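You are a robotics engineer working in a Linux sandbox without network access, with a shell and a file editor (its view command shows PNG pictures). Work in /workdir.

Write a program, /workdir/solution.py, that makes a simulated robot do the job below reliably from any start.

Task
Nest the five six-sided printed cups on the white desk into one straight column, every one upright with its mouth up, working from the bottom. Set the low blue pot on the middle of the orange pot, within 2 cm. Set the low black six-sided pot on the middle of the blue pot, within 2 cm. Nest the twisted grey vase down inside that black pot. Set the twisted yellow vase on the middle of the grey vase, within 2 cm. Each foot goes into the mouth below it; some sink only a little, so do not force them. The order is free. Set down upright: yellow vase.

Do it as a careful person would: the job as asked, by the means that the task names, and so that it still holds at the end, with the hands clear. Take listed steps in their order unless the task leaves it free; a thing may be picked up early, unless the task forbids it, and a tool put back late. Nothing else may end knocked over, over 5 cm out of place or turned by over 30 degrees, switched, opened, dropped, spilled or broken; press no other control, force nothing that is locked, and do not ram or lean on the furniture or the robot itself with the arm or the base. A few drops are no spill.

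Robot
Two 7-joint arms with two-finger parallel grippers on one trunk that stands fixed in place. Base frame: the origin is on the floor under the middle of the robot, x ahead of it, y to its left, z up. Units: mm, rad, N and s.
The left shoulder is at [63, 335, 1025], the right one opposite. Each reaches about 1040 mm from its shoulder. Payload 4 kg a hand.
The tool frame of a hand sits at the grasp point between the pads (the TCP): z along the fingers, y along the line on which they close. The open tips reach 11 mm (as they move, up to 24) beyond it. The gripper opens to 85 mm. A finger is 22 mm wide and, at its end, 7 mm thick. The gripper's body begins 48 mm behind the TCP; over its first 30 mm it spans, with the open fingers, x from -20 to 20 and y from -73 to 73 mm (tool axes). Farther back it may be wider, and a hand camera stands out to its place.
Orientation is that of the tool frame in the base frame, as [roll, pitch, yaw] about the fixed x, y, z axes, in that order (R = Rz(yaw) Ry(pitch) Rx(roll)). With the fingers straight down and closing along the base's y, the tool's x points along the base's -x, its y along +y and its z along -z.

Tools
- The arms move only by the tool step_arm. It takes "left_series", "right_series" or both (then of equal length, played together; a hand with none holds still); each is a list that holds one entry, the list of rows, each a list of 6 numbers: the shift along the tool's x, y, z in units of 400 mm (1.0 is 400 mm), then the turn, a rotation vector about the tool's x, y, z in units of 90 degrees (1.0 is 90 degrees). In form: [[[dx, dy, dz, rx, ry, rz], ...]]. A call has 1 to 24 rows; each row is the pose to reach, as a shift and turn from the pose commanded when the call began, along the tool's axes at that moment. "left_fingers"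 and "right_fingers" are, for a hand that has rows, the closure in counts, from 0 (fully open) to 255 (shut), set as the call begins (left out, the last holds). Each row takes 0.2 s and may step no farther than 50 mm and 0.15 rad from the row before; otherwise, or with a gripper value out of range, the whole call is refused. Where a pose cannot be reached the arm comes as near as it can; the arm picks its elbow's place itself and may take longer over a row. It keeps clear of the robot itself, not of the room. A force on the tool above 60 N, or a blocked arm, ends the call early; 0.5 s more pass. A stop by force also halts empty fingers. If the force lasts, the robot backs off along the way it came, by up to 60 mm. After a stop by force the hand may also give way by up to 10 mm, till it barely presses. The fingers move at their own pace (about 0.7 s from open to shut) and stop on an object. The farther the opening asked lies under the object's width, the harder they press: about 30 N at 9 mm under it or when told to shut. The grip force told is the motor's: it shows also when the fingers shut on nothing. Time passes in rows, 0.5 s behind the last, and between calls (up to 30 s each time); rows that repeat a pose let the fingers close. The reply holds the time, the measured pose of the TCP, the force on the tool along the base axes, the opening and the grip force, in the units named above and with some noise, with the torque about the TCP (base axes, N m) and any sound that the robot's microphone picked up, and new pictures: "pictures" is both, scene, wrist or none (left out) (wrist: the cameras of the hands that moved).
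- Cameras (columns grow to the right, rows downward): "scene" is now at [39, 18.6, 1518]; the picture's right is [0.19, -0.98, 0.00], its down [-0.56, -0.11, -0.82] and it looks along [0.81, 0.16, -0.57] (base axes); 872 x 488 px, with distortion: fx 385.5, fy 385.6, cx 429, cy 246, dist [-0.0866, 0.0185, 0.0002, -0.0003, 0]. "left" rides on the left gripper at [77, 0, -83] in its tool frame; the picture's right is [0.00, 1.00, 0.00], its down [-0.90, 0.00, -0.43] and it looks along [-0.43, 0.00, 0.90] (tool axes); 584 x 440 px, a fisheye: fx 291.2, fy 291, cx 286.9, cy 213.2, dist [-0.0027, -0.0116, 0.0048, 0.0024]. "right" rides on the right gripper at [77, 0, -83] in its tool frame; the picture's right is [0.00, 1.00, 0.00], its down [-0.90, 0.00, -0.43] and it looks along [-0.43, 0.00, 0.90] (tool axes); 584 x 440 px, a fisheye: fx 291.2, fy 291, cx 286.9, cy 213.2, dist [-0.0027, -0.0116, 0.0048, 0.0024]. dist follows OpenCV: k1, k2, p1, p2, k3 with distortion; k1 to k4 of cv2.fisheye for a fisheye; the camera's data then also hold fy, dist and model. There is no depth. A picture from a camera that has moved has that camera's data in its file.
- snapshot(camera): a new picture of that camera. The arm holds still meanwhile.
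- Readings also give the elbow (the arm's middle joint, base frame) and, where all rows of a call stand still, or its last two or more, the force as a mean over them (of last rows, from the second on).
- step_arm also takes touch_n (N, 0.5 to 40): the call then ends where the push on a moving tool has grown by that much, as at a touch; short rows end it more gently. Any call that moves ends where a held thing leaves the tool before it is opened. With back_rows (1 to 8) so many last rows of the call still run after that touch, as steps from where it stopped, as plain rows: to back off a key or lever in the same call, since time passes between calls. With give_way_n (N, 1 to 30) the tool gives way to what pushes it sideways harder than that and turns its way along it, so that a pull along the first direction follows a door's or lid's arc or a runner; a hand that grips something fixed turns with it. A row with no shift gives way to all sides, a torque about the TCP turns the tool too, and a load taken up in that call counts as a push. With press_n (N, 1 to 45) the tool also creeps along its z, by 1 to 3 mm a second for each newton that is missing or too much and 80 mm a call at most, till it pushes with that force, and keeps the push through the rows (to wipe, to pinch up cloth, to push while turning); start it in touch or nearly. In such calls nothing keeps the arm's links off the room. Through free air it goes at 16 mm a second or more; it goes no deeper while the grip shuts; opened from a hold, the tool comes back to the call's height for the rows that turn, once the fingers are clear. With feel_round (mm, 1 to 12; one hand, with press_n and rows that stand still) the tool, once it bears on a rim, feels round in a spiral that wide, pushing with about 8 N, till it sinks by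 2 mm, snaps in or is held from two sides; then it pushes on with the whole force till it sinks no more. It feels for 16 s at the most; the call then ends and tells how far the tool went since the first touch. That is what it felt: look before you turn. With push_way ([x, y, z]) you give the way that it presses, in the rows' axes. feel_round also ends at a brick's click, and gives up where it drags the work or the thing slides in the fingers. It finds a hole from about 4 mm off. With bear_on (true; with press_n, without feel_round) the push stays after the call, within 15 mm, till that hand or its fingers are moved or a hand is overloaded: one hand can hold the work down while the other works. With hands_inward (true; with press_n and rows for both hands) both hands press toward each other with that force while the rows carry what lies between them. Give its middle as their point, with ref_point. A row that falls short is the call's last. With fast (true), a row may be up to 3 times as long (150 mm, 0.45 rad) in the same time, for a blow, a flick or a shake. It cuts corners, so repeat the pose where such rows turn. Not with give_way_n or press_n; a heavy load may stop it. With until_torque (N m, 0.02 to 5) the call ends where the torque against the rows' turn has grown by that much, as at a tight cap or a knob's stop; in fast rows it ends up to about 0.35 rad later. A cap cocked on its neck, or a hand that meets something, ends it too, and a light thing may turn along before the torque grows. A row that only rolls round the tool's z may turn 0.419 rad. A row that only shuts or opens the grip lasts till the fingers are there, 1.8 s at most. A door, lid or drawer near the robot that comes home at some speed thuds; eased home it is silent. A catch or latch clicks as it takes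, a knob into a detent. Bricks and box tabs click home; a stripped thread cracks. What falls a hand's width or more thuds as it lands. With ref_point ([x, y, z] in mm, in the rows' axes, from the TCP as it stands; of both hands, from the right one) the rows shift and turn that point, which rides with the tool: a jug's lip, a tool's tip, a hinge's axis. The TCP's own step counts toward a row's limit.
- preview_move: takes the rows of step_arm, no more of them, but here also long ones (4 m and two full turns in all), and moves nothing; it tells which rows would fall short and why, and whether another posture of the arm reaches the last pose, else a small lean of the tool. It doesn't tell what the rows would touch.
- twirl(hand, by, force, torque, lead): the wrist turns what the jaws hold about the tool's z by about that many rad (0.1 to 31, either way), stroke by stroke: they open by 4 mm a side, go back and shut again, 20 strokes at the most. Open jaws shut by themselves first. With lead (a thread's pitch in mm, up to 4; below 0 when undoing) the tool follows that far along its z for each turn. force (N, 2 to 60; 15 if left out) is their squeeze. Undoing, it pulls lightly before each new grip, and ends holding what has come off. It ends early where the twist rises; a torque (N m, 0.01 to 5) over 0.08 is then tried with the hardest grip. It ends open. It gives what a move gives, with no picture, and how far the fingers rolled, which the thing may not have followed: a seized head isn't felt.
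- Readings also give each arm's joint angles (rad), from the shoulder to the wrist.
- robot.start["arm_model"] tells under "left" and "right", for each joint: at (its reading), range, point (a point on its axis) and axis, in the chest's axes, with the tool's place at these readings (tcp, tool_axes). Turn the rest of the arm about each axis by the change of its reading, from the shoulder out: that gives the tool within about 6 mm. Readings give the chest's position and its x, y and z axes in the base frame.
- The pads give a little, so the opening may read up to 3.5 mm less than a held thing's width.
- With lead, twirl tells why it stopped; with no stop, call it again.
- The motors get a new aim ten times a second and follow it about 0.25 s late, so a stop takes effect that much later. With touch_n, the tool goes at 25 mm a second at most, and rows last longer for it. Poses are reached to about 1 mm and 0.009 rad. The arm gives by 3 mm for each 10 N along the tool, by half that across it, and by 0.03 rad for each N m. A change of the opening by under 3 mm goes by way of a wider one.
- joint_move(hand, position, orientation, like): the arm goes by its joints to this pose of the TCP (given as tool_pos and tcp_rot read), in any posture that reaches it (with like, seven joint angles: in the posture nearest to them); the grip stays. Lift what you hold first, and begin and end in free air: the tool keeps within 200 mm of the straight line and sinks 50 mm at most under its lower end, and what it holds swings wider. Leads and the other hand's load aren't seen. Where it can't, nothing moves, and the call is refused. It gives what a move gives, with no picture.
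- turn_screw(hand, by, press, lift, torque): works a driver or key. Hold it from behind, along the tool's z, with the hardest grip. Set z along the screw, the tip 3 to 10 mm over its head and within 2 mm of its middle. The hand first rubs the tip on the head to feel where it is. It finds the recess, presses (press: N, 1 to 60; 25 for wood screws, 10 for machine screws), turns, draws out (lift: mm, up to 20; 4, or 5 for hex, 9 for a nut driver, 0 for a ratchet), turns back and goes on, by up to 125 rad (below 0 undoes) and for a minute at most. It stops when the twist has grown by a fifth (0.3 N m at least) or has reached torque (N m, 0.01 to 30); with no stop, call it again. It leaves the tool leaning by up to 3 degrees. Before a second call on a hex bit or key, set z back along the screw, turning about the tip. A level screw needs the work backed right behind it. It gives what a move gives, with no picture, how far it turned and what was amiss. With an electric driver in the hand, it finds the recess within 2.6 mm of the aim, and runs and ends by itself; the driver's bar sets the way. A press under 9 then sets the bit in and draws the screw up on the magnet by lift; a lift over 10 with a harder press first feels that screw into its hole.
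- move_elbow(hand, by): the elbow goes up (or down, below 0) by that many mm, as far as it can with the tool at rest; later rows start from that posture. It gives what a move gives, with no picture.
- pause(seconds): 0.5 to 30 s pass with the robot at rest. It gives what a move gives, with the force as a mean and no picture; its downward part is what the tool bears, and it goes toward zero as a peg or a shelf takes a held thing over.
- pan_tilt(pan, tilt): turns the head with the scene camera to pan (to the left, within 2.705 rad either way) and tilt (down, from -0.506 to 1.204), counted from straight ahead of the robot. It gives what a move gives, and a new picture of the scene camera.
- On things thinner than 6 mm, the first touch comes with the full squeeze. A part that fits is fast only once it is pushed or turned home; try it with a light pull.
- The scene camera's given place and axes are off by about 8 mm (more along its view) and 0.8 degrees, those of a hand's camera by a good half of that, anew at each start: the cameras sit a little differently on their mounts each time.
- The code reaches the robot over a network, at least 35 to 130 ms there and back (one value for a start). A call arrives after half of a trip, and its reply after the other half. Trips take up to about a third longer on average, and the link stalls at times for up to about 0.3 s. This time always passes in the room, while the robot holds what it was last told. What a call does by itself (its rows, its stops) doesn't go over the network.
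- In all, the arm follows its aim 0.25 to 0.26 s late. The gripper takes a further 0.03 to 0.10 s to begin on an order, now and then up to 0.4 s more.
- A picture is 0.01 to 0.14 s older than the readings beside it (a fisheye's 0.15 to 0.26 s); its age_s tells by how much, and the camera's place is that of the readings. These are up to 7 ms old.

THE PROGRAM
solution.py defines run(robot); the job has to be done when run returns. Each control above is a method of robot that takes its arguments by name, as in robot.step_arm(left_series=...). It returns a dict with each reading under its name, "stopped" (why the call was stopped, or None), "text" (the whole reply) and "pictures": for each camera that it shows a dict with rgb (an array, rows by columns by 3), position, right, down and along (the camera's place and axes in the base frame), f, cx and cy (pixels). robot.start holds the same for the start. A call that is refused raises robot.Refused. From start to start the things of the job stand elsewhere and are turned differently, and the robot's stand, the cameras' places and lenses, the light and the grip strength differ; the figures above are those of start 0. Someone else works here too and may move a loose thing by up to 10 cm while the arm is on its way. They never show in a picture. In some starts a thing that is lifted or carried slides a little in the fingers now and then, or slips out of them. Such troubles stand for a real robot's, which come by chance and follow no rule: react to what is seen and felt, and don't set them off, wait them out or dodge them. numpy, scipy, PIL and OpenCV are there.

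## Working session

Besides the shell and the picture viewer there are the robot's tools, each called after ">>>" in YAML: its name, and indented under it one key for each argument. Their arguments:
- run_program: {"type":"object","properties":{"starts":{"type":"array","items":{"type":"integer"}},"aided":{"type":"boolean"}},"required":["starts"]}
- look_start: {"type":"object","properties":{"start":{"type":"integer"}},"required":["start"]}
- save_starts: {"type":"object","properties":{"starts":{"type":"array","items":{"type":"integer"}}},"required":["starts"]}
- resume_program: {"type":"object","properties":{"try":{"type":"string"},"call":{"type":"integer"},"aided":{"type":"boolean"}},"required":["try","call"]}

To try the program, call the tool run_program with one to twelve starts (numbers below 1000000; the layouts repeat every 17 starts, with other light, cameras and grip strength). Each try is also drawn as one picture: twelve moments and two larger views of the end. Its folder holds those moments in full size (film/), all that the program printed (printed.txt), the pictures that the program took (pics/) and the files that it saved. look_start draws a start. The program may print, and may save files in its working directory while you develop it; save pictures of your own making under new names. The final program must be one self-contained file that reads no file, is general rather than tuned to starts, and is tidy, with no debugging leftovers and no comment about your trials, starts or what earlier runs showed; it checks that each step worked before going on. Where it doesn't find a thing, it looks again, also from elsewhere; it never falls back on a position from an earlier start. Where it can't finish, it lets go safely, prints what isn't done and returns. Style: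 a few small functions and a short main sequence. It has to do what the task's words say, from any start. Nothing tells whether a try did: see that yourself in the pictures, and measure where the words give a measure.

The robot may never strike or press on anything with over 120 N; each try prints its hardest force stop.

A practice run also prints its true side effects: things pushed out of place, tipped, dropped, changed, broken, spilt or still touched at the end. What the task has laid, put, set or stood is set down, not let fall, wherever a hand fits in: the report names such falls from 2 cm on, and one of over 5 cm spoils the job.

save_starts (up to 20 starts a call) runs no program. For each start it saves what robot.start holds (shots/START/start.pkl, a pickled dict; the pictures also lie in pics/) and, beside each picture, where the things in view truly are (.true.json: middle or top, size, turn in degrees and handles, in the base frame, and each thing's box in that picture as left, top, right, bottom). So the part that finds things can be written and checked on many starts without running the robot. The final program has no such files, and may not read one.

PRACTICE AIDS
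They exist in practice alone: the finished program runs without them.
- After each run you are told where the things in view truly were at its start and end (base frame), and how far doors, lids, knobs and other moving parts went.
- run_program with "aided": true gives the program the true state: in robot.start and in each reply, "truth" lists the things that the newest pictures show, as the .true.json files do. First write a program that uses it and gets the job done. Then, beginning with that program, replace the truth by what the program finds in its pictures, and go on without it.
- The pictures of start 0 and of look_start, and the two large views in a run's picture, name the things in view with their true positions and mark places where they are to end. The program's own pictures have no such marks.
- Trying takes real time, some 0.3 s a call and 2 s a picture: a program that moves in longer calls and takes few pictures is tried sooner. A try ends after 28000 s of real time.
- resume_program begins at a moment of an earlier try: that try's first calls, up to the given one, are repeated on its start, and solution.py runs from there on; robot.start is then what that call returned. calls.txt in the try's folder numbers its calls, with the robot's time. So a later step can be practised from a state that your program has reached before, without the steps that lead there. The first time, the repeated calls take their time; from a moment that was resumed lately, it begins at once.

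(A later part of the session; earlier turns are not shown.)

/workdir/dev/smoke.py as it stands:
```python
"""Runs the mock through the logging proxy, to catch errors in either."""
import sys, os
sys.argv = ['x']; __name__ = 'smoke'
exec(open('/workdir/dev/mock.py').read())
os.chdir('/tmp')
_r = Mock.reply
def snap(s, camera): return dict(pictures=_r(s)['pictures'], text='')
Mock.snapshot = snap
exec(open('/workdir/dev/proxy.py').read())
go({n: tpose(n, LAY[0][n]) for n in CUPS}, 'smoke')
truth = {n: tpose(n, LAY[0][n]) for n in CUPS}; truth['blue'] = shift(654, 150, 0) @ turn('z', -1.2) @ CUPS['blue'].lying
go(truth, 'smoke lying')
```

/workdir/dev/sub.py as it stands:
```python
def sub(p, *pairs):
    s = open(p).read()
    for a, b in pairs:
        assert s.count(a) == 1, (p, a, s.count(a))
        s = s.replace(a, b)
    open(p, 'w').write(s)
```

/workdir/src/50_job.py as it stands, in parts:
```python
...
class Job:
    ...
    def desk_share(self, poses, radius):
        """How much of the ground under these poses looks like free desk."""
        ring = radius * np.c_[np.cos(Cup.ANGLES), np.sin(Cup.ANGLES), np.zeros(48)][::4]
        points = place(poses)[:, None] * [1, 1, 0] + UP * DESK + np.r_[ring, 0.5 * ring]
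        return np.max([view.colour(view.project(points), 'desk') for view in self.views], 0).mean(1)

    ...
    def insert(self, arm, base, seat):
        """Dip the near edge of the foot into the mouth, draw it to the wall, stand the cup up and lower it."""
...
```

View /workdir/runs/017_start215/film.png

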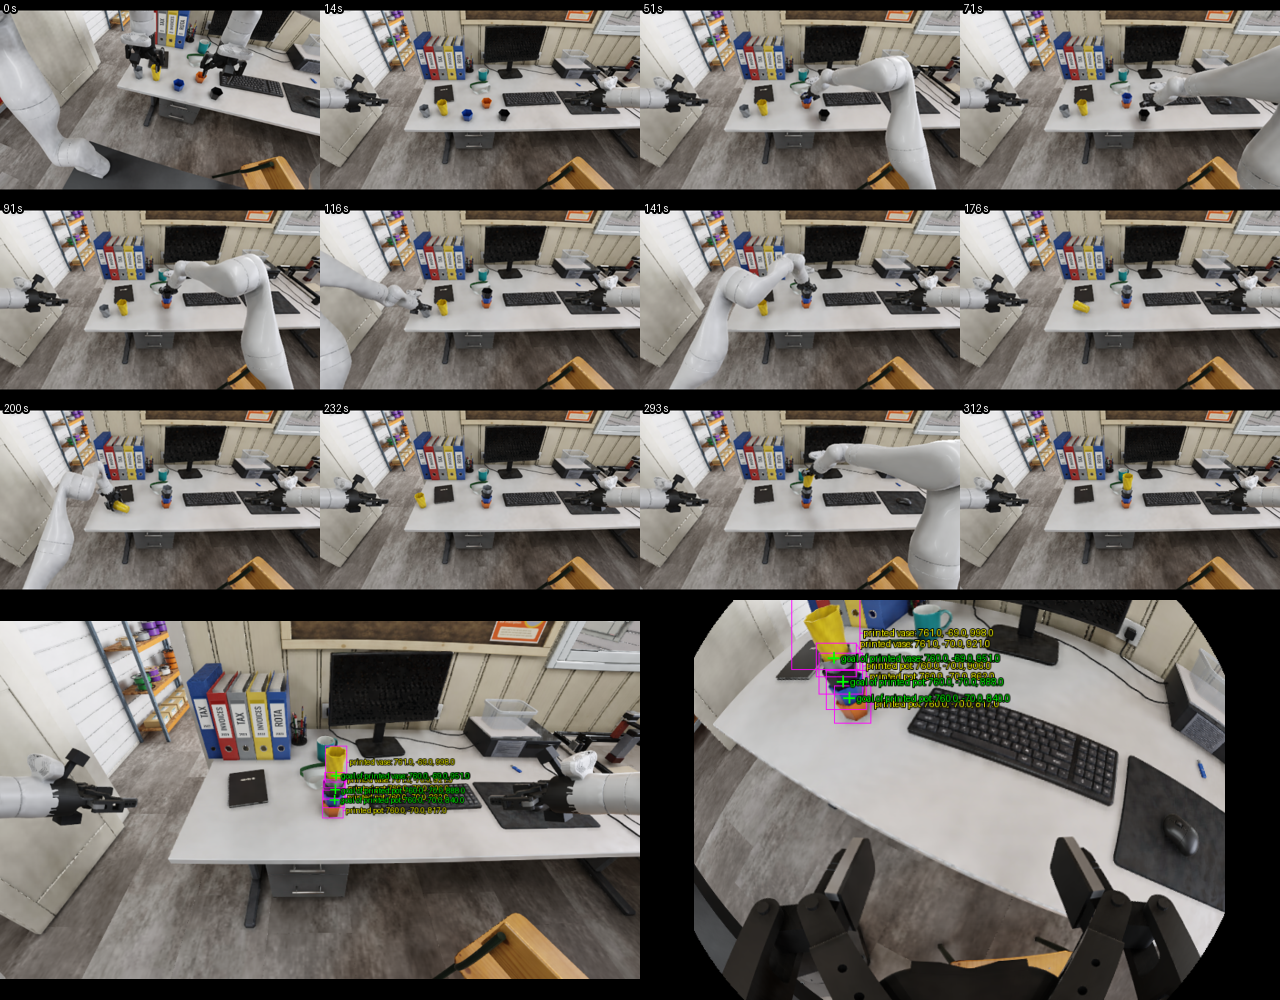

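```bash
cd /workdir; ls; cat dev/build.sh; cat src/10_head* src/20_vision*
```

```text
dev
pics
runs
shots
solution.py
src
start0
#!/bin/bash
cd /workdir
cat src/[0-9]*.py "$@" > solution.py && python3 -c "import ast;ast.parse(open('solution.py').read())" && wc -l solution.py
"""Nest five printed cups into one column: orange, blue, black, grey, yellow."""
import cv2
import numpy as np
from scipy.ndimage import maximum_filter1d
from scipy.spatial.transform import Rotation

UP = np.array([0.0, 0.0, 1.0])
DESK = 790.0
RNG = np.random.default_rng(0)


# ---------------------------------------------------------------- poses (4 x 4, mm)

def shift(x, y, z):
    return moved(np.eye(4), [x, y, z, 0, 0, 0])


def turn(axis, angle):
    return moved(np.eye(4), np.r_[0, 0, 0, angle * np.eye(3)['xyz'.index(axis)]])


def moved(pose, steps):
    """The pose shifted and turned about its own origin, along the base axes."""
    steps = np.asarray(steps, float)
    out = np.zeros(steps.shape[:-1] + (4, 4)) + pose
    out[..., :3, :3] = Rotation.from_rotvec(steps[..., 3:]).as_matrix() @ pose[:3, :3]
    out[..., :3, 3] += steps[..., :3]
    return out


def offset(pose, by):
    return moved(pose, np.r_[by, 0, 0, 0])


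def carry(poses, points):
    return points @ np.swapaxes(poses[..., :3, :3], -1, -2) + poses[..., None, :3, 3]


def place(pose):
    return pose[..., :3, 3]


def tilt(pose):
    return np.degrees(np.arccos(np.clip(pose[2, 2], -1, 1)))


# ---------------------------------------------------------------- seeing

SURE = 0.43                                        # the least score at which a cup counts as seen
RESTING = np.array([4, 4, 0, 0, 0, 0.35])          # doubt (mm, rad) about a cup that stands level
LYING = np.array([4, 4, 0, 0.2, 0.2, 0.2])         # ... about one that lies on the desk
LEANING = np.array([5, 5, 6, 0.2, 0.2, 0.2])       # ... about one that rests on something else
LOOSE = np.array([3, 3, 3, 0.08, 0.08, 0.12])      # ... about one that was seen just before


class View:
    """One picture, with the camera's pose and maps of its edges and colours."""

    def __init__(self, picture, pose=None):
        self.lens = picture
        self.pose = camera_pose(picture) if pose is None else pose
        self.rgb = picture['rgb'].astype(np.float32)
        self.maps = {}

    def project(self, points):
        x, y, z = np.moveaxis((points - place(self.pose)) @ self.pose[:3, :3], -1, 0).astype(np.float32)
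        k, r = [float(v) for v in self.lens['dist']], np.hypot(x, y) + 1e-6
        if self.lens['model'] == 'fisheye':
            t = np.arctan2(r, z)
            q = t * t
            bent = t * (1 + q * (k[0] + q * (k[1] + q * (k[2] + q * k[3]))))
        else:
            t = np.minimum(r / np.maximum(z, 1), 3)
            bent = t * (1 + t * t * (k[0] + t * t * k[1]))
        return np.stack([self.lens['cx'] + self.lens['f'] * bent * x / r,
                         self.lens['cy'] + self.lens['fy'] * bent * y / r], -1)

    def edges(self, pixels, blur):
        """Edge strength times (cos, sin) of twice the edge's direction, blurred by so many pixels."""
        if 'edges' not in self.maps:
            self.maps['edges'] = thin_edges(self.rgb)
        sigma = 1.4 ** round(np.log(max(2 * blur, 1.0)) / np.log(1.4))
        if sigma not in self.maps:
            self.maps[sigma] = cv2.GaussianBlur(self.maps['edges'], (0, 0), sigma) * np.float32(2.5 * sigma)
        return sample(self.maps[sigma], 2 * pixels + 0.5)

    def colour(self, pixels, name):
        if name not in self.maps:
            self.maps.update(colour_maps(self.rgb))
        return sample(self.maps[name], pixels)


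def camera_pose(picture):
    pose = np.eye(4)
    pose[:3] = np.stack([picture[k] for k in ('right', 'down', 'along', 'position')], 1)
    return pose


def sample(image, pixels):
    return cv2.remap(image, pixels.astype(np.float32), None, cv2.INTER_LINEAR)


def thin_edges(rgb):
    big = cv2.GaussianBlur(cv2.resize(rgb, None, fx=2, fy=2, interpolation=cv2.INTER_CUBIC), (0, 0), 1.0)
    gx, gy = cv2.Sobel(big, -1, 1, 0, scale=0.25), cv2.Sobel(big, -1, 0, 1, scale=0.25)
    mean = np.full((1, 3), 1 / 3, np.float32)
    size, angle = cv2.cartToPolar(cv2.transform(gx * gx - gy * gy, mean), cv2.transform(2 * gx * gy, mean))
    size = np.sqrt(size)
    across = np.dstack([np.cos(angle / 2), np.sin(angle / 2)])
    grid = np.dstack(np.meshgrid(*(np.arange(n, dtype=np.float32) for n in size.shape[::-1])))
    ridge = (size >= sample(size, grid + across)) & (size > sample(size, grid - across))
    weight = ridge * size ** 2 / (size ** 2 + 16)
    return np.dstack([weight * np.cos(angle), weight * np.sin(angle)])


def colour_maps(rgb):
    """How well each pixel fits each cup's colour, judged against the white of the desk."""
    def within(value, low, high, soft):
        return np.clip(np.minimum(value - low, high - value) / soft + 0.5, 0, 1)

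    rgb = cv2.GaussianBlur(rgb, (0, 0), 0.7)
    pixels = rgb[::4, ::4].reshape(-1, 3)
    level = pixels.min(1)
    white = np.median(pixels[level >= np.percentile(level, 80)], 0)
    hue, saturation, value = cv2.split(cv2.cvtColor(rgb / white, cv2.COLOR_RGB2HSV))
    vivid, plain = within(saturation, 0.35, 2, 0.2), within(saturation * value, -1, 0.13, 0.06)
    return {'orange': vivid * within(hue, 3, 31, 6) * within(value, 0.15, 9, 0.1),
            'yellow': vivid * within(hue, 34, 66, 6) * within(value, 0.12, 9, 0.1),
            'blue': vivid * within(hue, 205, 245, 10) * within(saturation * value, 0.06, 9, 0.04),
            'black': plain * within(value, -1, 0.42, 0.2),
            'grey': plain * within(value, 0.1, 0.8, 0.1),
            'desk': plain * within(value, 0.7, 9, 0.2)}


def edge_match(view, vertices, first, second, weight, blur):
    """For each set of vertices, how well the picture's edges follow the segments between them."""
    pixels = view.project(vertices)
    a, b = pixels[:, first], pixels[:, second]
    scale = view.lens['f'] / np.linalg.norm(vertices[0].mean(0) - place(view.pose))
    seen = view.edges((a + b) / 2, blur * scale)
    dx, dy = np.moveaxis(b - a, -1, 0)
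    along = (seen[..., 0] * (dy * dy - dx * dx) - seen[..., 1] * 2 * dx * dy) / (dx * dx + dy * dy + 1e-6)
    return (np.minimum(along, 1) * weight).sum(-1) / weight.sum(-1)


def refine(match, pose, spread, blur=1.5, rounds=14, count=160):
    """Cross-entropy search for the pose near this one that matches best, ever more sharply."""
    spread = np.maximum(spread, 1e-6)
    mean, cover = np.zeros(6), np.eye(6)
    for width in np.geomspace(blur, min(blur, 0.3), rounds):
        tries = mean + RNG.normal(size=(count, 6)) @ np.linalg.cholesky(cover).T
        scores = match(moved(pose, tries * spread), width) - 0.002 * (tries ** 2).sum(1)
        best = tries[np.argsort(-scores)[:count // 8]]
        cover = 0.3 * cover + 0.7 * (best - mean).T @ (best - mean) / len(best)
        mean = best.mean(0)
    return moved(pose, mean * spread)


class Cup:
    """A tapered cup. Its frame sits in the middle of its mouth, with z pointing out of it."""
    ANGLES = np.arange(48) * np.pi / 24
    FIRST = np.r_[0:204, 205:217]
    SECOND = np.r_[np.roll(np.arange(192).reshape(4, 48), -1, 1).ravel(), 193:205, 206:218]

    def __init__(self, name, height, mouth, foot, sink, lobes=0, twist=0.0):
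        self.name, self.height, self.mouth, self.foot = name, height, mouth, foot
        self.sink, self.lobes, self.slope = sink, lobes, (foot - mouth) / height
        self.outline = np.concatenate([self.ring(mouth, 0), self.ring(mouth - 2.9, 0),
                                       self.ring(foot - 2.6, 3.3 - height, twist), self.ring(foot, -height, twist)])
        self.standing, self.lying = self.tipped(0), self.tipped(np.arctan2(1, -self.slope))
        self.pose, self.lost = None, False

    def tipped(self, angle):
        """The cup tipped by this angle, with its lowest point on the desk."""
        pose = turn('y', angle) @ shift(0, 0, self.height / 2)
        return offset(pose, UP * (DESK - carry(pose, self.outline)[:, 2].min()))

    def ring(self, radius, z, twist=0.0):
        a = self.ANGLES
        if self.lobes:
            radius = radius * (1 + 0.062 * np.cos(self.lobes * a - twist))
        else:
            radius = radius * np.cos(np.pi / 6) / np.cos(a % (np.pi / 3) - np.pi / 6)
        return np.stack(np.broadcast_arrays(radius * np.cos(a), radius * np.sin(a), z), -1)

    def gap(self, points, slack=0):
        """Distance of these points from the cup, taken as so much wider."""
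        x, y, z = np.moveaxis(carry(np.linalg.inv(self.pose), points), -1, 0)
        return np.hypot(np.maximum(np.hypot(x, y) - self.mouth - slack, 0),
                        np.maximum(np.maximum(z, -z - self.height), 0))

    def facing(self, view, poses):
        """The camera's place in the cup's frame, and how each strip of the wall faces it."""
        eye = np.einsum('kij,ki->kj', poses[:, :3, :3], place(view.pose) - place(poses))
        normals = np.c_[np.cos(self.ANGLES), np.sin(self.ANGLES), np.full(48, self.slope)]
        return eye, (eye @ normals.T - self.mouth) / np.linalg.norm(eye, axis=1, keepdims=True)

    def flanks(self, eye):
        """Points down the two sides of the silhouette, and how plainly these show."""
        half = np.arccos(np.clip((self.mouth - self.slope * eye[:, 2:]) / np.hypot(eye[:, :1], eye[:, 1:2]), -1, 1))
        angles = np.arctan2(eye[:, 1:2], eye[:, :1]) + half * [1, -1]
        normals = np.stack([np.cos(angles), np.sin(angles)], -1)
        ends = [ring[(normals @ ring[:, :2].T).argmax(-1)] for ring in (self.outline[:48], self.outline[144:])]
        return np.linspace(*ends, 13, axis=2).reshape(-1, 26, 3), np.sin(half) ** 2

    def edge_match(self, view, poses, blur):
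        """Match of the rim's two edges and of what shows of the floor, the foot and the sides."""
        eye, facing = self.facing(view, poses)
        flanks, plain = self.flanks(eye)
        above, below = eye[:, 2:] > 0, eye[:, 2:] < -self.height
        floor = self.outline[96:144]
        share = (-floor[0, 2] / np.maximum(eye[:, 2] - floor[0, 2], 1))[:, None, None]
        through = np.linalg.norm(floor[:, :2] + share * (eye[:, None, :2] - floor[:, :2]), axis=-1)
        rim, foot = (np.clip(3 * np.abs(eye[:, 2:] - z) / np.linalg.norm(eye, axis=1, keepdims=True), 0.1, 1)
                     for z in (0, -self.height))                 # a ring seen edge-on counts for little
        weight = np.concatenate([rim * (above | (facing > 0)), rim * above.repeat(48, 1),
                                 0.6 * (above & (through < 0.84 * self.mouth)),
                                 0.6 * foot * (below | (facing > 0.1)), plain.repeat(24, 1)], 1) + 1e-6
        vertices = np.concatenate([carry(poses, self.outline), carry(poses, flanks)], 1)
        return edge_match(view, vertices, self.FIRST, self.SECOND, weight, blur)

    def colour_match(self, view, poses):
        """Share of the cup's colour inside its silhouette, lessened by the share just outside."""
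        eye, facing = self.facing(view, poses)
        down = np.clip(0.5 + 2.5 * facing * np.sign(eye[:, 2:] + self.height / 2), 0, 1)[:, ::2, None]
        shares = []
        for grow in (-0.5 * self.foot, -6, 7):
            top, bottom = self.ring(self.mouth + grow, 0.6 * grow), self.ring(self.foot + grow, -self.height - 0.6 * grow)
            points = top[::2] + down * (bottom - top)[::2]
            shares.append(view.colour(view.project(carry(poses, points)), self.name).mean(1))
        return (shares[0] + shares[1]) / 2 - 0.5 * shares[2]


def in_batches(match, poses, *more):
    return np.concatenate([[]] + [match(poses[i:i + 2000], *more) for i in range(0, len(poses), 2000)])


def find(cup, poses, spread, *views):
    """The best fit of the cup that starts from one of these poses, and a score that needs both edges and colour."""
    def edges(tries, blur):
        return np.mean([cup.edge_match(view, tries, blur) for view in views], 0)

    def colour(tries):
        return np.mean([cup.colour_match(view, tries) for view in views], 0)

    def both(tries, blur):
        return edges(tries, blur) + 0.4 * colour(tries)

    shares = in_batches(colour, poses)
    poses = poses[shares > max(0.2, min(0.45, 0.6 * shares.max(initial=0)))]
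    rough, best = in_batches(both, poses, 3.0), (None, 0.0)
    for _ in range(4):
        if rough.max(initial=0) <= 0 or best[1] > 0.65:
            break
        start = poses[rough.argmax()]
        rough[(np.linalg.norm(place(poses) - place(start), axis=1) < 20) & (poses[:, :3, 2] @ start[:3, 2] > 0.8)] = 0
        pose = refine(both, start, spread, blur=2.5, rounds=7, count=300)
        pose = refine(edges, pose, np.minimum(spread, [1, 1, 1, 0.03, 0.03, 0.05]), blur=1.0)
        score = float(edges(pose[None], 1.2)[0] * np.clip(0.3 + 1.2 * colour(pose[None])[0], 0, 1))
        best = max(best, (pose, score), key=lambda fit: fit[1])
    return best


def find_fallen(cup, middle, views):
    """The best fit of the cup about this place, be it standing, lying, upside down or leaning on something."""
    spots = grid(shift(*middle[:2], 0), (200, 200), 8)
    middles = carry(spots, UP[None] * (DESK + 40))
    spots = spots[np.min([view.colour(view.project(middles), cup.name)[:, 0] for view in views], 0) > 0.3]
    headings = [turn('z', a) for a in Cup.ANGLES[::3]]
    kinds = (([cup.standing], RESTING), ([a @ cup.lying for a in headings], LYING), ([cup.tipped(np.pi)], RESTING),
             ([a @ cup.tipped(tip) for a in headings for tip in (0.4, 0.8, 1.2, 1.8)], LEANING))
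    best = None, 0.0
    for ways, spread in kinds:
        pose, score = find(cup, np.concatenate([spots @ way for way in ways]), spread, *views)
        if score > best[1] + 0.03:
            best = pose, score
    return best


def agree(cup, pose, views):
    """The cup as the nearest view shows it about this pose, and how well the best two views agree on it."""
    fits = [find(cup, grid(pose, (20, 20), 4), RESTING, view) for view in views]
    seen = [(np.linalg.norm(place(view.pose) - place(pose)), i) for i, view in enumerate(views) if fits[i][1] > SURE]
    return fits[min(seen)[1]][0] if seen else None, np.mean(sorted(score for _, score in fits)[-2:])


def find_standing(cup, views):
    """Where on the desk the views agree that the cup stands, or None."""
    poses = grid(shift(780, -50, 0) @ cup.standing, (280, 650), 7)
    middles = carry(poses, UP[None] * -cup.height / 2)
    poses = poses[sum(view.colour(view.project(middles), cup.name)[:, 0] > 0.15 for view in views) >= 2]
    best = None, SURE
    for view in views:
        pose, score = find(cup, poses, RESTING, view)
        if score > SURE:
            best = max(best, agree(cup, pose, views), key=lambda fit: fit[1])
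        if best[1] > 0.53:
            break
    return best[0]


def grid(pose, reach, step):
    """Copies of the pose on a level grid around it."""
    x, y = np.meshgrid(np.arange(-reach[0], reach[0] + 1, step), np.arange(-reach[1], reach[1] + 1, step))
    return moved(pose, np.c_[x.ravel(), y.ravel(), np.zeros((x.size, 4))])


def fit_fingers(picture, mount):
    """The hand camera's true place on the tool, from the edges of the open fingers."""
    lines = np.array([[(-11, 42.6, -26), (-11, 42.6, 4)], [(-5, 42.6, 9.8), (5, 42.6, 9.8)],
                      [(7.7, 43, 10.7), (7.7, 49, 10.7)], [(11.2, 43.5, -26), (11.2, 43.5, 4)],
                      [(11.2, 48.7, -26), (11.2, 48.7, 4)], [(11.2, 52, -26), (11.2, 52, -8)],
                      [(11.2, 44, -28.1), (11.2, 48.5, -28.1)]])
    points = np.concatenate([np.linspace(a, b, 9) for a, b in np.concatenate([lines, lines * [1, -1, 1]])])
    first = np.flatnonzero(np.arange(len(points)) % 9 < 8)
    view = View(picture, np.eye(4))

    def match(tools, blur):
        return edge_match(view, carry(tools, points), first, first + 1, np.ones(len(first)), blur)

    tool = refine(match, np.linalg.inv(mount), [5, 5, 5, 0, 0, 0.008], blur=3, rounds=20, count=600)
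    return np.linalg.inv(tool), match(tool[None], 0.5)[0]
```

```bash
cd /workdir; cat src/30_arm* src/40_plan*
```

```text
# ---------------------------------------------------------------- the arms

POSTURE = np.array([-0.68, 0.1, 0.12, 1.98, -1.06, 1.05, 1.82])    # the joints at rest: elbow up, wrist unwound


class Trouble(Exception):
    """A step did not work."""


def hand(towards, lean):
    """Tool axes with the fingers leaning from straight down towards a heading, camera on top."""
    return turn('z', towards) @ turn('y', -lean) @ turn('x', np.pi)


def heading(tools):
    return np.arctan2(tools[..., 0, 1], -tools[..., 1, 1])


def leaning(tools):
    return np.arctan2(tools[..., 2, 0], -tools[..., 2, 2])


def drawn_back(tool, way):
    """The tool moved off its work, half upwards and half backwards, so that the camera still sees the work."""
    direction = UP - tool[:3, 2]
    return offset(tool, way * direction / np.linalg.norm(direction))


def between(start, end, step):
    """Evenly spaced poses from start to end, within a row's limits."""
    change = np.r_[place(end) - place(start), Rotation.from_matrix(end[:3, :3] @ start[:3, :3].T).as_rotvec()]
    count = int(max(np.linalg.norm(change[:3]) / step, np.linalg.norm(change[3:]) / min(0.13, 0.025 * step))) + 1
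    return list(moved(start, np.outer(np.arange(1, count + 1) / count, change)))


class Arm:
    def __init__(self, robot, side):
        self.robot, self.side, self.sign = robot, side, 1 if side == 'left' else -1
        self.shoulder = np.array(robot.start['arm_model'][side]['point'][1]) + robot.start['chest position']
        self.rest = shift(500, 450 * self.sign, 1100) @ hand(-0.45 * self.sign, 0.9)
        self.read(robot.start)
        self.aim = self.pose
        self.mount = np.linalg.inv(self.pose) @ camera_pose(robot.start['pictures'][side])
        self.mount_score = 0.0
        self.cup = self.hold = None
        self.tried = []

    def read(self, reply):
        self.pose = shift(*reply[self.side + '_tool_pos'])
        self.pose[:3, :3] = Rotation.from_euler('xyz', reply[self.side + '_tcp_rot']).as_matrix()
        self.opening, self.joints = reply[self.side + '_opening'], np.array(reply[self.side + '_joint angles'])

    def play(self, rows, **options):
        """One call through these tool poses. Tells why it was stopped, if it was."""
        steps = np.linalg.inv(self.aim) @ np.array(rows)
        series = np.c_[place(steps) / 400, Rotation.from_matrix(steps[:, :3, :3]).as_rotvec() / (np.pi / 2)]
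        reply = self.robot.step_arm(**{self.side + '_series': [series.tolist()]}, **options)
        self.read(reply)
        miss = place(self.pose) - place(rows[-1])
        if reply['stopped'] or np.linalg.norm(miss) > 4:
            self.aim = self.pose
            return reply['stopped'] or ('it fell short' if np.linalg.norm(miss) > 12 else None)
        self.aim = offset(self.pose, -0.75 * miss)
        return None

    def rows(self, poses, step):
        rows = []
        for pose in poses:
            rows += between(rows[-1] if rows else self.aim, pose, step)
        return rows

    def move(self, *poses, step=40):
        rows = self.rows(poses, step) + [poses[-1]]
        for i in range(0, len(rows), 24):
            stopped = self.play(rows[i:i + 24])
            if stopped:
                raise Trouble(f'the {self.side} arm stopped: {stopped}')

    def feel(self, poses, step, force):
        """Move through these poses until a light touch. Tells whether there was one."""
        rows = self.rows(poses, step)
        return any(self.play(rows[i:i + 24], touch_n=force) for i in range(0, len(rows), 24))

    def fingers(self, counts):
        self.play([self.aim] * 3, **{self.side + '_fingers': counts})

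    def look(self):
        picture = self.robot.snapshot(camera=self.side)['pictures'][self.side]
        if self.mount_score < 0.8 and self.opening > 84:
            mount, score = fit_fingers(picture, self.mount)
            if score > max(self.mount_score, 0.5):
                self.mount, self.mount_score = mount, score
        return View(picture, self.pose @ self.mount)

    def unfold(self):
        """Turn the camera to the far side of the hand, the way that the wrist allows."""
        self.move(shift(420, 330 * self.sign, 1150) @ hand(np.pi + 1.7 * self.sign, 0), self.rest)

    def unwind(self):
        """At rest, bring the joints back to their usual posture if they have wandered from it."""
        if np.abs(self.joints - POSTURE).max() > 1:
            angles = Rotation.from_matrix(self.rest[:3, :3]).as_euler('xyz')
            self.read(self.robot.joint_move(hand=self.side, position=place(self.rest).tolist(),
                                            orientation=angles.tolist(), like=POSTURE.tolist()))
            self.aim = self.rest

    def balls(self):
        """The hand with what it holds."""
        if self.cup is None:
            return HAND
        return np.r_[HAND, np.c_[carry(self.hold, self.cup.outline[::4]), np.zeros(48)]]

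    def parked(self):
        return np.linalg.norm(place(self.aim) - place(self.rest)) < 10

    def stretch(self, tools):
        """The way from the shoulder to the wrist, and its length."""
        way = place(tools) - 309.5 * tools[..., :3, 2] - self.shoulder
        return way, np.linalg.norm(way, axis=-1)

    def effort(self, tools):
        """How awkward these tool poses are; infinite where they are out of reach or were tried too often."""
        out, stretch = place(tools) - self.shoulder, self.stretch(tools)[1]
        swing = np.abs(np.angle(np.exp(1j * heading(tools)) / (out[..., 0] + 1j * out[..., 1])))
        lean, roll = leaning(tools), np.abs(tools[..., 2, 1])
        cost = swing ** 2 + 2 * (lean - 0.6) ** 2 + 20 * roll ** 2 + np.exp((stretch - 685) / 15) + np.exp((340 - stretch) / 30)
        repeats = sum(np.exp(-(((tools - old)[..., :3, :] / [0.5, 0.5, 0.5, 30]) ** 2).sum((-1, -2))) for old in self.tried)
        within = (stretch < 722) & (swing < 1.9) & (-0.6 < lean) & (lean < 1.35) & (roll < 0.4) & (repeats < 1.6)
        return np.where(within, cost + 4 * repeats, np.inf)


# ---------------------------------------------------------------- planning

# The open hand and the forearm as balls (x, y, z, radius) in the tool frame.
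HAND = np.array([(0, 48, 4, 14), (0, -48, 4, 14), (0, 55, -22, 16), (0, -55, -22, 16), (0, 52, -58, 24),
                 (0, -52, -58, 24), (0, 0, -75, 30), (0, 42, -88, 24), (0, -42, -88, 24), (0, 0, -115, 45),
                 (0, 0, -170, 50), (0, 0, -235, 60), (0, 0, -310, 70), (77, 0, -95, 35)], float)
WAYS = np.array([hand(a, lean) for a in np.radians(range(0, 360, 10)) for lean in np.radians(range(-165, 170, 10))])


def room(tools, cups, balls=HAND, slack=0):
    """The least distance of the hand from the desk and from these cups."""
    points = carry(tools, balls[:, :3])
    gaps = [points[..., 2] - DESK] + [cup.gap(points, slack) for cup in cups]
    return (np.min(gaps, 0) - balls[:, 3]).min(-1)


def burden(arm, tools, cups):
    """The cost of these tool poses, for the arm's posture and for the room around the hand."""
    cost = arm.effort(tools)
    gap = room(tools[np.isfinite(cost)], cups)
    cost[np.isfinite(cost)] += np.where(gap > 2, np.exp((15 - gap) / 6), np.inf)
    return cost


def level(pose):
    """The turn about the cup's axis that makes its y axis level."""
    return turn('z', np.arctan2(pose[2, 1], pose[2, 0]))


def choose_grasp(arms, cup, goals, costs, others, beside_goal):
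    """The arm, and its tool's pose on the cup, that best serve to take the cup to one of the goals."""
    grips = level(cup.pose) @ WAYS
    depth = min(10, cup.height - cup.sink[1] - 23)               # the fingertips stay clear of the mouth below
    grips[:, 2, 3] = -depth if tilt(cup.pose) < 45 else np.where(grips[:, 2, 2] < 0, -15, 18 - cup.height)
    grips = grips[room(cup.pose @ grips, [cup], HAND[6:]) > 2]
    best = np.inf, None, None
    for arm in arms:
        start = burden(arm, cup.pose @ grips, others)
        for i in np.flatnonzero(np.isfinite(start)):
            cost = start[i] + np.min(costs + burden(arm, goals @ grips[i], beside_goal), initial=np.inf)
            if cost < best[0]:
                best = cost, arm, grips[i]
    return best[1:]


def choose_goal(arm, goals, costs, cups):
    """The goal for the held cup that suits the arm best."""
    costs = costs + burden(arm, goals @ np.linalg.inv(arm.hold), cups)
    if not np.isfinite(costs).any():
        raise Trouble(f'the {arm.side} arm finds no place to set the {arm.cup.name} cup down')
    return goals[costs.argmin()]


def seats(cup, base):
    """The cup's poses in the base's mouth, turned the ways in which the foot has the most play."""
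    middle = shift(*place(base.pose) + UP * (cup.height - np.mean(cup.sink)))
    yaw = np.arctan2(base.pose[1, 0], base.pose[0, 0])
    return np.array([middle @ turn('z', yaw + a) for a in np.radians(range(15, 360, 30))])


def seated(cup, base):
    x, y, z = place(cup.pose) - place(base.pose)
    return tilt(cup.pose) < 6 and np.hypot(x, y) < 10 and cup.sink[0] - 3 < cup.height - z < cup.sink[1] + 6
```

```bash
cd /workdir; cat src/50_job*; cat dev/proxy.py; cat dev/x3.py
```

```text
# ---------------------------------------------------------------- the job

def make_cups():
    """Bottom to top: height, radius of mouth and foot, and how deep the foot sinks into the cup below."""
    return [Cup('orange', 54.7, 38, 29.6, (0, 0)), Cup('blue', 54.7, 38, 29.6, (8, 11)),
            Cup('black', 54.7, 38, 29.6, (8, 11)), Cup('grey', 78, 31.9, 23.6, (47, 53), 6),
            Cup('yellow', 106, 31.8, 23.7, (12, 22), 8, -1.17)]


class Job:
    def __init__(self, robot):
        self.robot = robot
        self.arms = [Arm(robot, 'left'), Arm(robot, 'right')]
        self.cups = make_cups()
        self.column = []
        self.views = []
        self.vain_hunts = 0

    def others(self, *cups):
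        return [cup for cup in self.cups if cup.pose is not None and cup not in cups]

    # -- looking

    def survey(self):
        """With the hands parked, see where the loose cups are and how much of the column stands."""
        scene = self.robot.pan_tilt(pan=0, tilt=0.75)['pictures']['scene']
        self.views = [View(scene)] + [arm.look() for arm in self.arms]
        for cup in self.cups[len(self.column):]:
            if not cup.lost and (cup.pose is None or agree(cup, cup.pose, self.views)[1] < SURE):
                pose = find_standing(cup, self.views)
                cup.pose, cup.lost = (cup.pose, True) if pose is None else (pose, False)
        while self.column and not self.stands(self.column[-1]):
            self.column.pop().lost = True
        for cup in self.column:
            cup.pose[:2, 3] = self.column[-1].pose[:2, 3]

    def stands(self, top):
        """Whether the top of the column is still there, by the survey or else by a closer look."""
        if any(find(top, grid(top.pose, (20, 20), 4), RESTING, view)[1] > 0.5 for view in self.views):
            return True
        pose, score = find(top, grid(top.pose, (120, 120), 4), RESTING, *self.close_views(place(top.pose)))
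        if score > SURE:
            top.pose = pose
        return score > SURE

    def close_views(self, point):
        """Two pictures of this point by one hand, from a little way off."""
        arm = self.arms[int(point[1] < 0)]
        x, y, _ = point - arm.shoulder
        outward = shift(max(point[0], 660), *point[1:]) @ turn('z', np.arctan2(y, x) + RNG.uniform(-0.3, 0.3))
        views = []
        for aside in (55 * arm.sign, -55 * arm.sign):
            self.travel(arm, self.lifted(arm, (outward @ shift(-110, aside, 140) @ hand(0, 0.5))[None])[0])
            views.append(arm.look())
        return views

    def searches(self, cup):
        """Fits of a lost cup, look by look: in the column's mouth, where it was last, then all over the desk."""
        last = np.r_[[750, 0] if cup.pose is None else place(cup.pose)[:2], DESK + 40]
        if self.column and np.hypot(*(place(self.column[-1].pose) - last)[:2]) < 90:
            seat = seats(cup, self.column[-1])[0]
            yield find(cup, grid(seat, (30, 30), 5), LEANING, *self.close_views(place(seat)))
        points = [np.array([x, y, DESK + 40]) for x in (680, 860) for y in (280, 20, -240, -500)]
        for point in sorted([last] + points, key=lambda point: np.linalg.norm(point - last)):
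            yield find_fallen(cup, point, self.close_views(point))

    def hunt(self, cup):
        for pose, score in self.searches(cup):
            if score > SURE:
                cup.pose, cup.lost = pose, False
                return self.clear_hands()
        self.vain_hunts += 1
        raise Trouble(f'the {cup.name} cup is not to be seen')

    def spot(self, cup, view, reach, spread):
        """Look for the cup around its last place. Tells how far off it was."""
        pose, score = find(cup, grid(cup.pose, (reach, reach), 4), spread, view)
        if score < SURE:
            cup.lost = cup not in self.column
            raise Trouble(f'the {cup.name} cup is not where it was')
        cup.pose, cup.lost, way = pose, False, place(pose) - place(cup.pose)
        return np.linalg.norm(way)

    def see_held(self, arm):
        """Look how the cup sits in the fingers."""
        if arm.opening < 30:
            raise Trouble(f'the {arm.cup.name} cup has slipped out')
        view = arm.look()
        arm.cup.pose = arm.pose @ arm.hold
        self.spot(arm.cup, view, 8, LOOSE)
        arm.hold = np.linalg.inv(arm.pose) @ arm.cup.pose
        return view

    def desk_share(self, poses, radius):
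        """How much of the ground under these poses looks like free desk."""
        ring = radius * np.c_[np.cos(Cup.ANGLES), np.sin(Cup.ANGLES), np.zeros(48)][::4]
        points = place(poses)[:, None] * [1, 1, 0] + UP * DESK + np.r_[ring, 0.5 * ring]
        return np.max([view.colour(view.project(points), 'desk') for view in self.views], 0).mean(1)

    # -- choosing places

    def rests(self, cup, lying=False):
        """Poses for the cup on free desk, and their costs. A lying one must be fit to be stood up next."""
        spots = grid(shift(720, 0, DESK + 30), (160, 520), 40)
        gaps = np.min([np.full(len(spots), 999)] + [other.gap(place(spots)) for other in self.others(cup)], 0)
        costs = 20 * (1 - self.desk_share(spots, 75)) + np.exp((110 - gaps) / 15)
        costs += np.linalg.norm(place(spots) - place(cup.pose), axis=1) / 300
        turns = [turn('z', a) for a in np.radians(range(0, 360, 30))]
        ways = [a @ cup.lying @ b @ level(cup.pose).T for a in turns for b in turns] if lying else [a @ cup.standing for a in turns]
        best = np.argsort(costs)[:25]
        goals = np.array([shift(*spots[i, :2, 3], 0) @ way for i in best for way in ways])
        costs = np.repeat(costs[best], len(ways))
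        if lying:
            grasps = np.array([goal @ level(goal) for goal in goals]) @ shift(0, 0, -15) @ hand(np.pi, 1.1)
            costs += np.min([burden(arm, grasps, self.others(cup)) for arm in self.arms], 0)
        return goals, costs

    def lookout(self, arm, base, seat):
        """A tool pose near the base from which the camera sees its mouth past the held cup."""
        cup = arm.cup
        above = offset(seat, UP * (np.mean(cup.sink) + 18)) @ np.linalg.inv(arm.hold)
        swing, away = (a.ravel() for a in np.meshgrid(np.linspace(-0.8, 0.8, 9), np.arange(90, 240, 10)))
        steps = np.c_[-away * np.cos(heading(above) + swing), -away * np.sin(heading(above) + swing), np.zeros((len(away), 4))]
        tools = moved(above, steps)
        held, aim = (p - place(tools @ arm.mount) for p in (place(tools @ arm.hold), place(base.pose)))
        near, far = np.linalg.norm(held, axis=1), np.linalg.norm(aim, axis=1)
        clear = np.arccos((held * aim).sum(1) / near / far) - cup.mouth / near - base.mouth / far
        cost = away / 50 + swing ** 2 + 3 * (1 - self.desk_share(tools, 60)) + 100 * (clear < 0.03)
        cost += 10 * (room(tools, self.others(cup), arm.balls()) < 15) + 10 * np.isinf(arm.effort(tools))
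        return tools[cost.argmin()]

    # -- moving

    def lifted(self, arm, tools):
        """These tool poses, raised clear of the cups and drawn within the arm's reach."""
        for _ in range(40):
            way, length = arm.stretch(tools)
            tools[:, :2, 3] -= way[:, :2] * np.maximum(1 - 715 / length, 0)[:, None]
            gap = np.minimum(room(tools, self.others(arm.cup), arm.balls(), 20), room(tools, self.column, arm.balls(), 50))
            tools[gap < 14, 2, 3] += 10
        return tools

    def travel(self, arm, goal):
        """Go there in a straight line, rising over whatever stands in the way. The other arm is parked first."""
        for other in self.arms:
            if other is not arm and not other.parked():
                self.park(other)
        ends = np.array([arm.aim, goal])
        middle = shift(*place(ends).mean(0)) @ hand(heading(ends).mean(), leaning(ends).mean())
        line = self.lifted(arm, np.array([arm.aim] + arm.rows([middle, goal], 25 if arm.cup else 35)))
        line[:, 2, 3] = maximum_filter1d(line[:, 2, 3], 3)
        arm.move(*line, goal)

    def pick(self, arm, cup, grip):
        """Close in on the cup look by look, grip it, lift it and see how it sits."""
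        def check(slack, spread):
            if self.spot(cup, arm.look(), 100, spread) > slack:
                raise Trouble(f'the {cup.name} cup has moved')

        arm.tried.append(cup.pose @ grip)
        self.travel(arm, self.lifted(arm, drawn_back(cup.pose @ grip, 130)[None])[0])
        check(25, np.maximum(RESTING, LOOSE))
        self.travel(arm, offset(cup.pose @ grip, UP * 58))
        check(10, LOOSE)
        grasp = cup.pose @ grip
        arm.feel([offset(grasp, UP * 50), grasp], 5, 4)
        if np.linalg.norm(place(arm.pose) - place(grasp)) > 8:
            raise Trouble(f'the hand touched something on its way down to the {cup.name} cup')
        check(6, LOOSE)
        arm.fingers(255)
        if not 2 * cup.foot - 5 < arm.opening < 2 * cup.mouth + 5:
            raise Trouble(f'the fingers did not close on the {cup.name} cup')
        arm.cup, arm.hold = cup, np.linalg.inv(arm.pose) @ cup.pose
        arm.move(offset(arm.aim, UP * 40), step=15)
        self.see_held(arm)

    def bring(self, arm, base):
        """Carry the held cup up to the column, see just where its mouth is, and tell the seat there."""
        way = np.inf
        for _ in range(4):
            seat = choose_goal(arm, seats(arm.cup, base), 0, self.others(arm.cup, *self.column))
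            if way < 15:
                return seat
            self.travel(arm, self.lookout(arm, base, seat))
            way = self.spot(base, self.see_held(arm), 120, RESTING)
        raise Trouble(f'the {base.name} cup keeps moving')

    def insert(self, arm, base, seat):
        """Dip the near edge of the foot into the mouth, draw it to the wall, stand the cup up and lower it."""
        cup = arm.cup
        forward = turn('z', heading(seat @ np.linalg.inv(arm.hold)))

        def tool(ahead, up, lean):
            edge = shift(*place(base.pose)) @ forward @ shift(ahead - cup.foot, 0, up) @ turn('y', -lean)
            return edge @ shift(cup.foot, 0, cup.height) @ forward.T @ offset(seat, -place(seat)) @ np.linalg.inv(arm.hold)

        arm.move(tool(7, 14, 0.21), step=25)
        self.see_held(arm)
        arm.feel([tool(7, 6, 0.21), tool(7, -3.5, 0.21), tool(-2.5, -3.5, 0.21), tool(-3.5, -3.5, 0), tool(0, -3.5, 0)], 2.5, 4)
        if tilt(arm.pose @ arm.hold) > 4:
            raise Trouble(f'the {cup.name} cup caught on the rim')
        if cup.sink[0] < 20 or not arm.feel([tool(0, 2 - cup.sink[0], 0)], 3, 4):
            arm.feel([tool(0, -cup.sink[1] - 4, 0)], 1, 3)
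        self.see_held(arm)
        if not seated(cup, base):
            raise Trouble(f'the {cup.name} cup does not go into the {base.name} one')

    def release(self, arm):
        cup, arm.cup = arm.cup, None
        cup.pose = arm.pose @ arm.hold
        arm.fingers(0)
        arm.move(offset(arm.aim, UP * 50), step=15)
        self.spot(cup, arm.look(), 24, LOOSE)

    def set_down(self, arm, goals, costs):
        tool = choose_goal(arm, goals, costs, self.others(arm.cup)) @ np.linalg.inv(arm.hold)
        self.travel(arm, offset(tool, UP * 50))
        arm.feel([offset(tool, UP * -15)], 3, 3)
        self.release(arm)

    def park(self, arm):
        if not arm.parked():
            self.travel(arm, arm.rest)
        arm.unwind()

    def clear_hands(self):
        """Set down whatever is held, open the fingers and park both arms."""
        for arm in self.arms:
            if arm.cup and np.abs(arm.joints).max() > 3:         # a joint at its end
                self.park(arm)
            if arm.cup and arm.opening > 30:
                self.set_down(arm, *self.rests(arm.cup))
            if arm.cup:
                ahead = arm.pose @ shift(0, 0, 60)
                arm.cup.pose, arm.cup.lost, arm.cup = shift(*ahead[:2, 3], 0) @ arm.cup.standing, True, None
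            if arm.opening < 82:
                arm.fingers(0)
            self.park(arm)

    # -- the steps

    def nest(self, cup, base):
        """Put the cup into the top of the column, if one arm can do that. Tells whether it could."""
        arm, grip = choose_grasp(self.arms, cup, seats(cup, base), 0, self.others(cup), self.others(cup, *self.column))
        if arm:
            self.pick(arm, cup, grip)
            self.insert(arm, base, self.bring(arm, base))
            self.release(arm)
            if not seated(cup, base):
                raise Trouble(f'the {cup.name} cup does not sit straight in the {base.name} one')
            self.column.append(cup)
        return bool(arm)

    def rearrange(self, cup):
        """Stand the cup on free desk, or failing that lay it so that it can be stood up next."""
        for lying in (False, True):
            goals, costs = self.rests(cup, lying)
            arm, grip = choose_grasp(self.arms, cup, goals, costs, self.others(cup), self.others(cup))
            if arm:
                self.pick(arm, cup, grip)
                return self.set_down(arm, goals, costs)
        cup.lost = True
        raise Trouble(f'the {cup.name} cup is out of reach')

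    def advance(self):
        """Take one step with the first cup that is not yet in its place."""
        for cup in self.cups[len(self.column):]:
            if cup.lost:
                self.hunt(cup)
            if seated(cup, self.column[-1]) if self.column else tilt(cup.pose) < 6:
                self.column.append(cup)
            elif self.column and tilt(cup.pose) < 45 and self.nest(cup, self.column[-1]):
                return
            else:
                return self.rearrange(cup)

    def attempt(self, *steps):
        """Take these steps until one fails. Tells whether all of them worked."""
        try:
            for step in steps:
                step()
        except (Trouble, self.robot.Refused) as trouble:
            print(trouble)
            return False
        return True


def run(robot):
    job = Job(robot)
    job.attempt(*(arm.unfold for arm in job.arms))
    for _ in range(25):
        if job.attempt(job.clear_hands, job.survey):
            if job.column == job.cups or job.vain_hunts > 1:
                break
            job.attempt(job.advance)
    job.attempt(job.clear_hands)
    for cup in job.cups[len(job.column):]:
        print(f'not done: the {cup.name} cup is not in the column')


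import pickle, sys, time
EV = []
def note(*a):
    EV.append((len(PROXY.log), PROXY.t) + a)
class Proxy:
    def __init__(s, robot):
        s.robot, s.start, s.log, s.truth, s.t = robot, robot.start, [], robot.start.get('truth'), 0
        s.Refused = robot.Refused
    def __getattr__(s, name):
        def call(**kw):
            r = getattr(s.robot, name)(**kw)
            if "left_force" in r: s.last = r
            if r.get('truth'): s.truth = r['truth']
            s.t = r.get('t', s.t)
            s.log.append(dict(call=name, kw=kw, reply=r, fn=[f for f in (sys._getframe(i).f_code.co_name for i in range(1, 4))]))
            return r
        return call

def _wrap(cls, name, after):
    f = getattr(cls, name)
    def g(self, *a, **k):
        r = f(self, *a, **k)
        after(self, r, *a, **k)
        return r
    setattr(cls, name, g)
_find = find
LAST = [None]
def find(*a):
    LAST[0] = _find(*a)
    return LAST[0]
_spot = Job.spot
def spot(self, cup, view, *a, **k):
    before = cup.pose
    try: return _spot(self, cup, view, *a, **k)
    finally: note('spot', sys._getframe(1).f_code.co_name, cup.name, before, LAST[0][0], LAST[0][1], view.pose, PROXY.truth)
Job.spot = spot
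_wrap(Job, 'survey', lambda j, r: note('survey', len(j.column), {c.name: c.pose for c in j.cups}, PROXY.truth))
_wrap(Job, 'insert', lambda j, r, arm, base, seat: note('insert', arm.cup.name + ' rel%.0f' % (np.degrees(np.arctan2(*(np.linalg.inv(base.pose) @ arm.pose @ arm.hold)[1::-1, 0])) % 60), arm.side, arm.pose @ arm.hold, base.pose, arm.cup.height, PROXY.last[arm.side + '_force'], PROXY.last['stopped']))
_ff = find_fallen
def find_fallen(cup, middle, views):
    r = _ff(cup, middle, views)
    note('spot', 'hunt', cup.name, shift(*middle), r[0], r[1], views[-1].pose, PROXY.truth)
    return r
_tinit = Trouble.__init__
def _ti(self, *a):
    _tinit(self, *a); note('trouble', *a)
Trouble.__init__ = _ti

_run = run
def run(robot):
    global PROXY
    PROXY = Proxy(robot)
    try: _run(PROXY)
    finally: pickle.dump(dict(start=robot.start, log=PROXY.log, ev=EV), open('log.pkl', 'wb'))

# scenario: lay two cups down first, then do the job
import random
_survey0 = Job.survey
_DONE = []
def _survey(job):
    _survey0(job)
    if _DONE: return
    _DONE.append(1)
    rng = random.SystemRandom()
    for cup in rng.sample(job.cups[1:], 2):
        try:
            spots = grid(shift(760, -80, DESK + 30), (100, 380), 20)
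            gaps = np.min([o.gap(place(spots)) for o in job.others(cup)], 0)
            spots = spots[(job.desk_share(spots, 60) > 0.97) & (gaps > 75)]
            for _ in range(30):
                s = spots[rng.randrange(len(spots))]; h = rng.uniform(-np.pi, np.pi)
                goals = np.array([shift(*s[:2, 3], 0) @ turn('z', h) @ cup.lying @ turn('z', a) @ level(cup.pose).T for a in np.radians(range(0, 360, 10))])
                arm, grip = choose_grasp(job.arms, cup, goals, 0, job.others(cup), job.others(cup))
                if arm: break
            note('LAY', cup.name, s[:2, 3], round(np.degrees(h)))
            job.pick(arm, cup, grip)
            job.set_down(arm, goals, 0)
        except Trouble as t: pass
        job.clear_hands()
    _survey0(job)
    for c in job.cups:
        if tilt(c.pose) > 30: c.lost = True
Job.survey = _survey
```

```bash
cd /workdir; cat dev/sub.py; python3 - <<'E'
import sys; sys.path.insert(0,'dev')
from sub import sub
import glob
p=glob.glob('src/50_job*')[0]
sub(p,("costs = 20 * (1 - self.desk_share(spots, 75)) + np.exp((110 - gaps) / 15)",
       "costs = 24 - 20 * self.desk_share(spots, 75) - 4 * self.desk_share(spots, 150) + np.exp((110 - gaps) / 15)"))
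E
dev/build.sh dev/proxy.py; python3 dev/smoke.py | tail -5; python3 dev/mock.py lying 6 | tail -12; ls runs | tail -20; cat dev/ev.py
```

```text
def sub(p, *pairs):
    s = open(p).read()
    for a, b in pairs:
        assert s.count(a) == 1, (p, a, s.count(a))
        s = s.replace(a, b)
    open(p, 'w').write(s)
874 solution.py
smoke  OK 53 st652 1s  4
smoke lying  OK 69 st700 1s l:blu t81 L-6>t0 L75 5
0 blue [654. 150.] h-68  OK 69 st701 1s l:blu t81 L-6>t0 L75 5
1 black [ 686. -416.] h91  OK 73 st671 1s r:bla t81 L-6>t0 L75 5
2 grey [ 638. -170.] h-5  OK 66 st712 1s r:gre t84 L-9>t0 L75 5
3 yellow [618. 117.] h15  OK 66 st722 1s l:yel t86 L-11>t0 L75 5
4 blue [664.  25.] h41  OK 66 st720 1s l:blu t81 L-6>t0 L75 5
5 black [ 603. -115.] h122  OK 66 st648 1s r:bla t81 L-6>t0 L75 5
014_start208
014_start209
014_start210
015_start205
016_start211
016_start212
016_start213
016_start214
016_start215
016_start216
016_start217
016_start218
017_start211
017_start212
017_start213
017_start214
017_start215
017_start216
017_start217
017_start218
exec(open('/workdir/dev/lib.py').read())
def near(truth, cup, pose):
    mid = carry(pose, np.array([[0,0,-cup.height/2]]))[0]
    T = printed(truth)
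    if not T: return ''
    t = min(T, key=lambda t: np.linalg.norm(mid - t['centre']))
    return f"err {np.round(mid - t['centre'],1)} tt{t['tilt']}"
def show(d, only=None):
    L = pickle.load(open(d + '/log.pkl', 'rb'))
    print('==', d, len(L['log']), 'calls')
    for e in L['ev']:
        i, t, k = e[:3]
        if only and k not in only: continue
        if k == 'spot':
            fn, n, before, pose, sc, vp, truth = e[3:]
            print(i, t, fn, n, 'none' if pose is None else f"s{sc:.2f} d{np.round(place(pose)-place(before),1)} tilt{tilt(pose):.1f} {near(truth, CUPS[n], pose)}")
        elif k == 'survey':
            print(i, t, 'survey col', e[3], ' '.join(f"{n[:3]}{'None' if p is None else place(p).round().astype(int).tolist()}" + ('' if p is None or tilt(p) < 6 else f't{tilt(p):.0f}') for n, p in e[4].items()))
        elif k == 'insert':
            n, side, p, b, H, F, st = e[3:]
            print(i, t, 'INSERT', n, side, f'sunk {b[2,3]-p[2,3]+H:.1f} off {np.round(place(p)-place(b),1)[:2]} F{F}', 'touch' if st else 'no touch')
        else: print(i, t, *e[2:])
if __name__ == '__main__':
    only = sys.argv[2].split(',') if len(sys.argv) > 2 else None
    for d in sorted(glob.glob('/workdir/runs/' + sys.argv[1] + '*')): show(d, only)
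```

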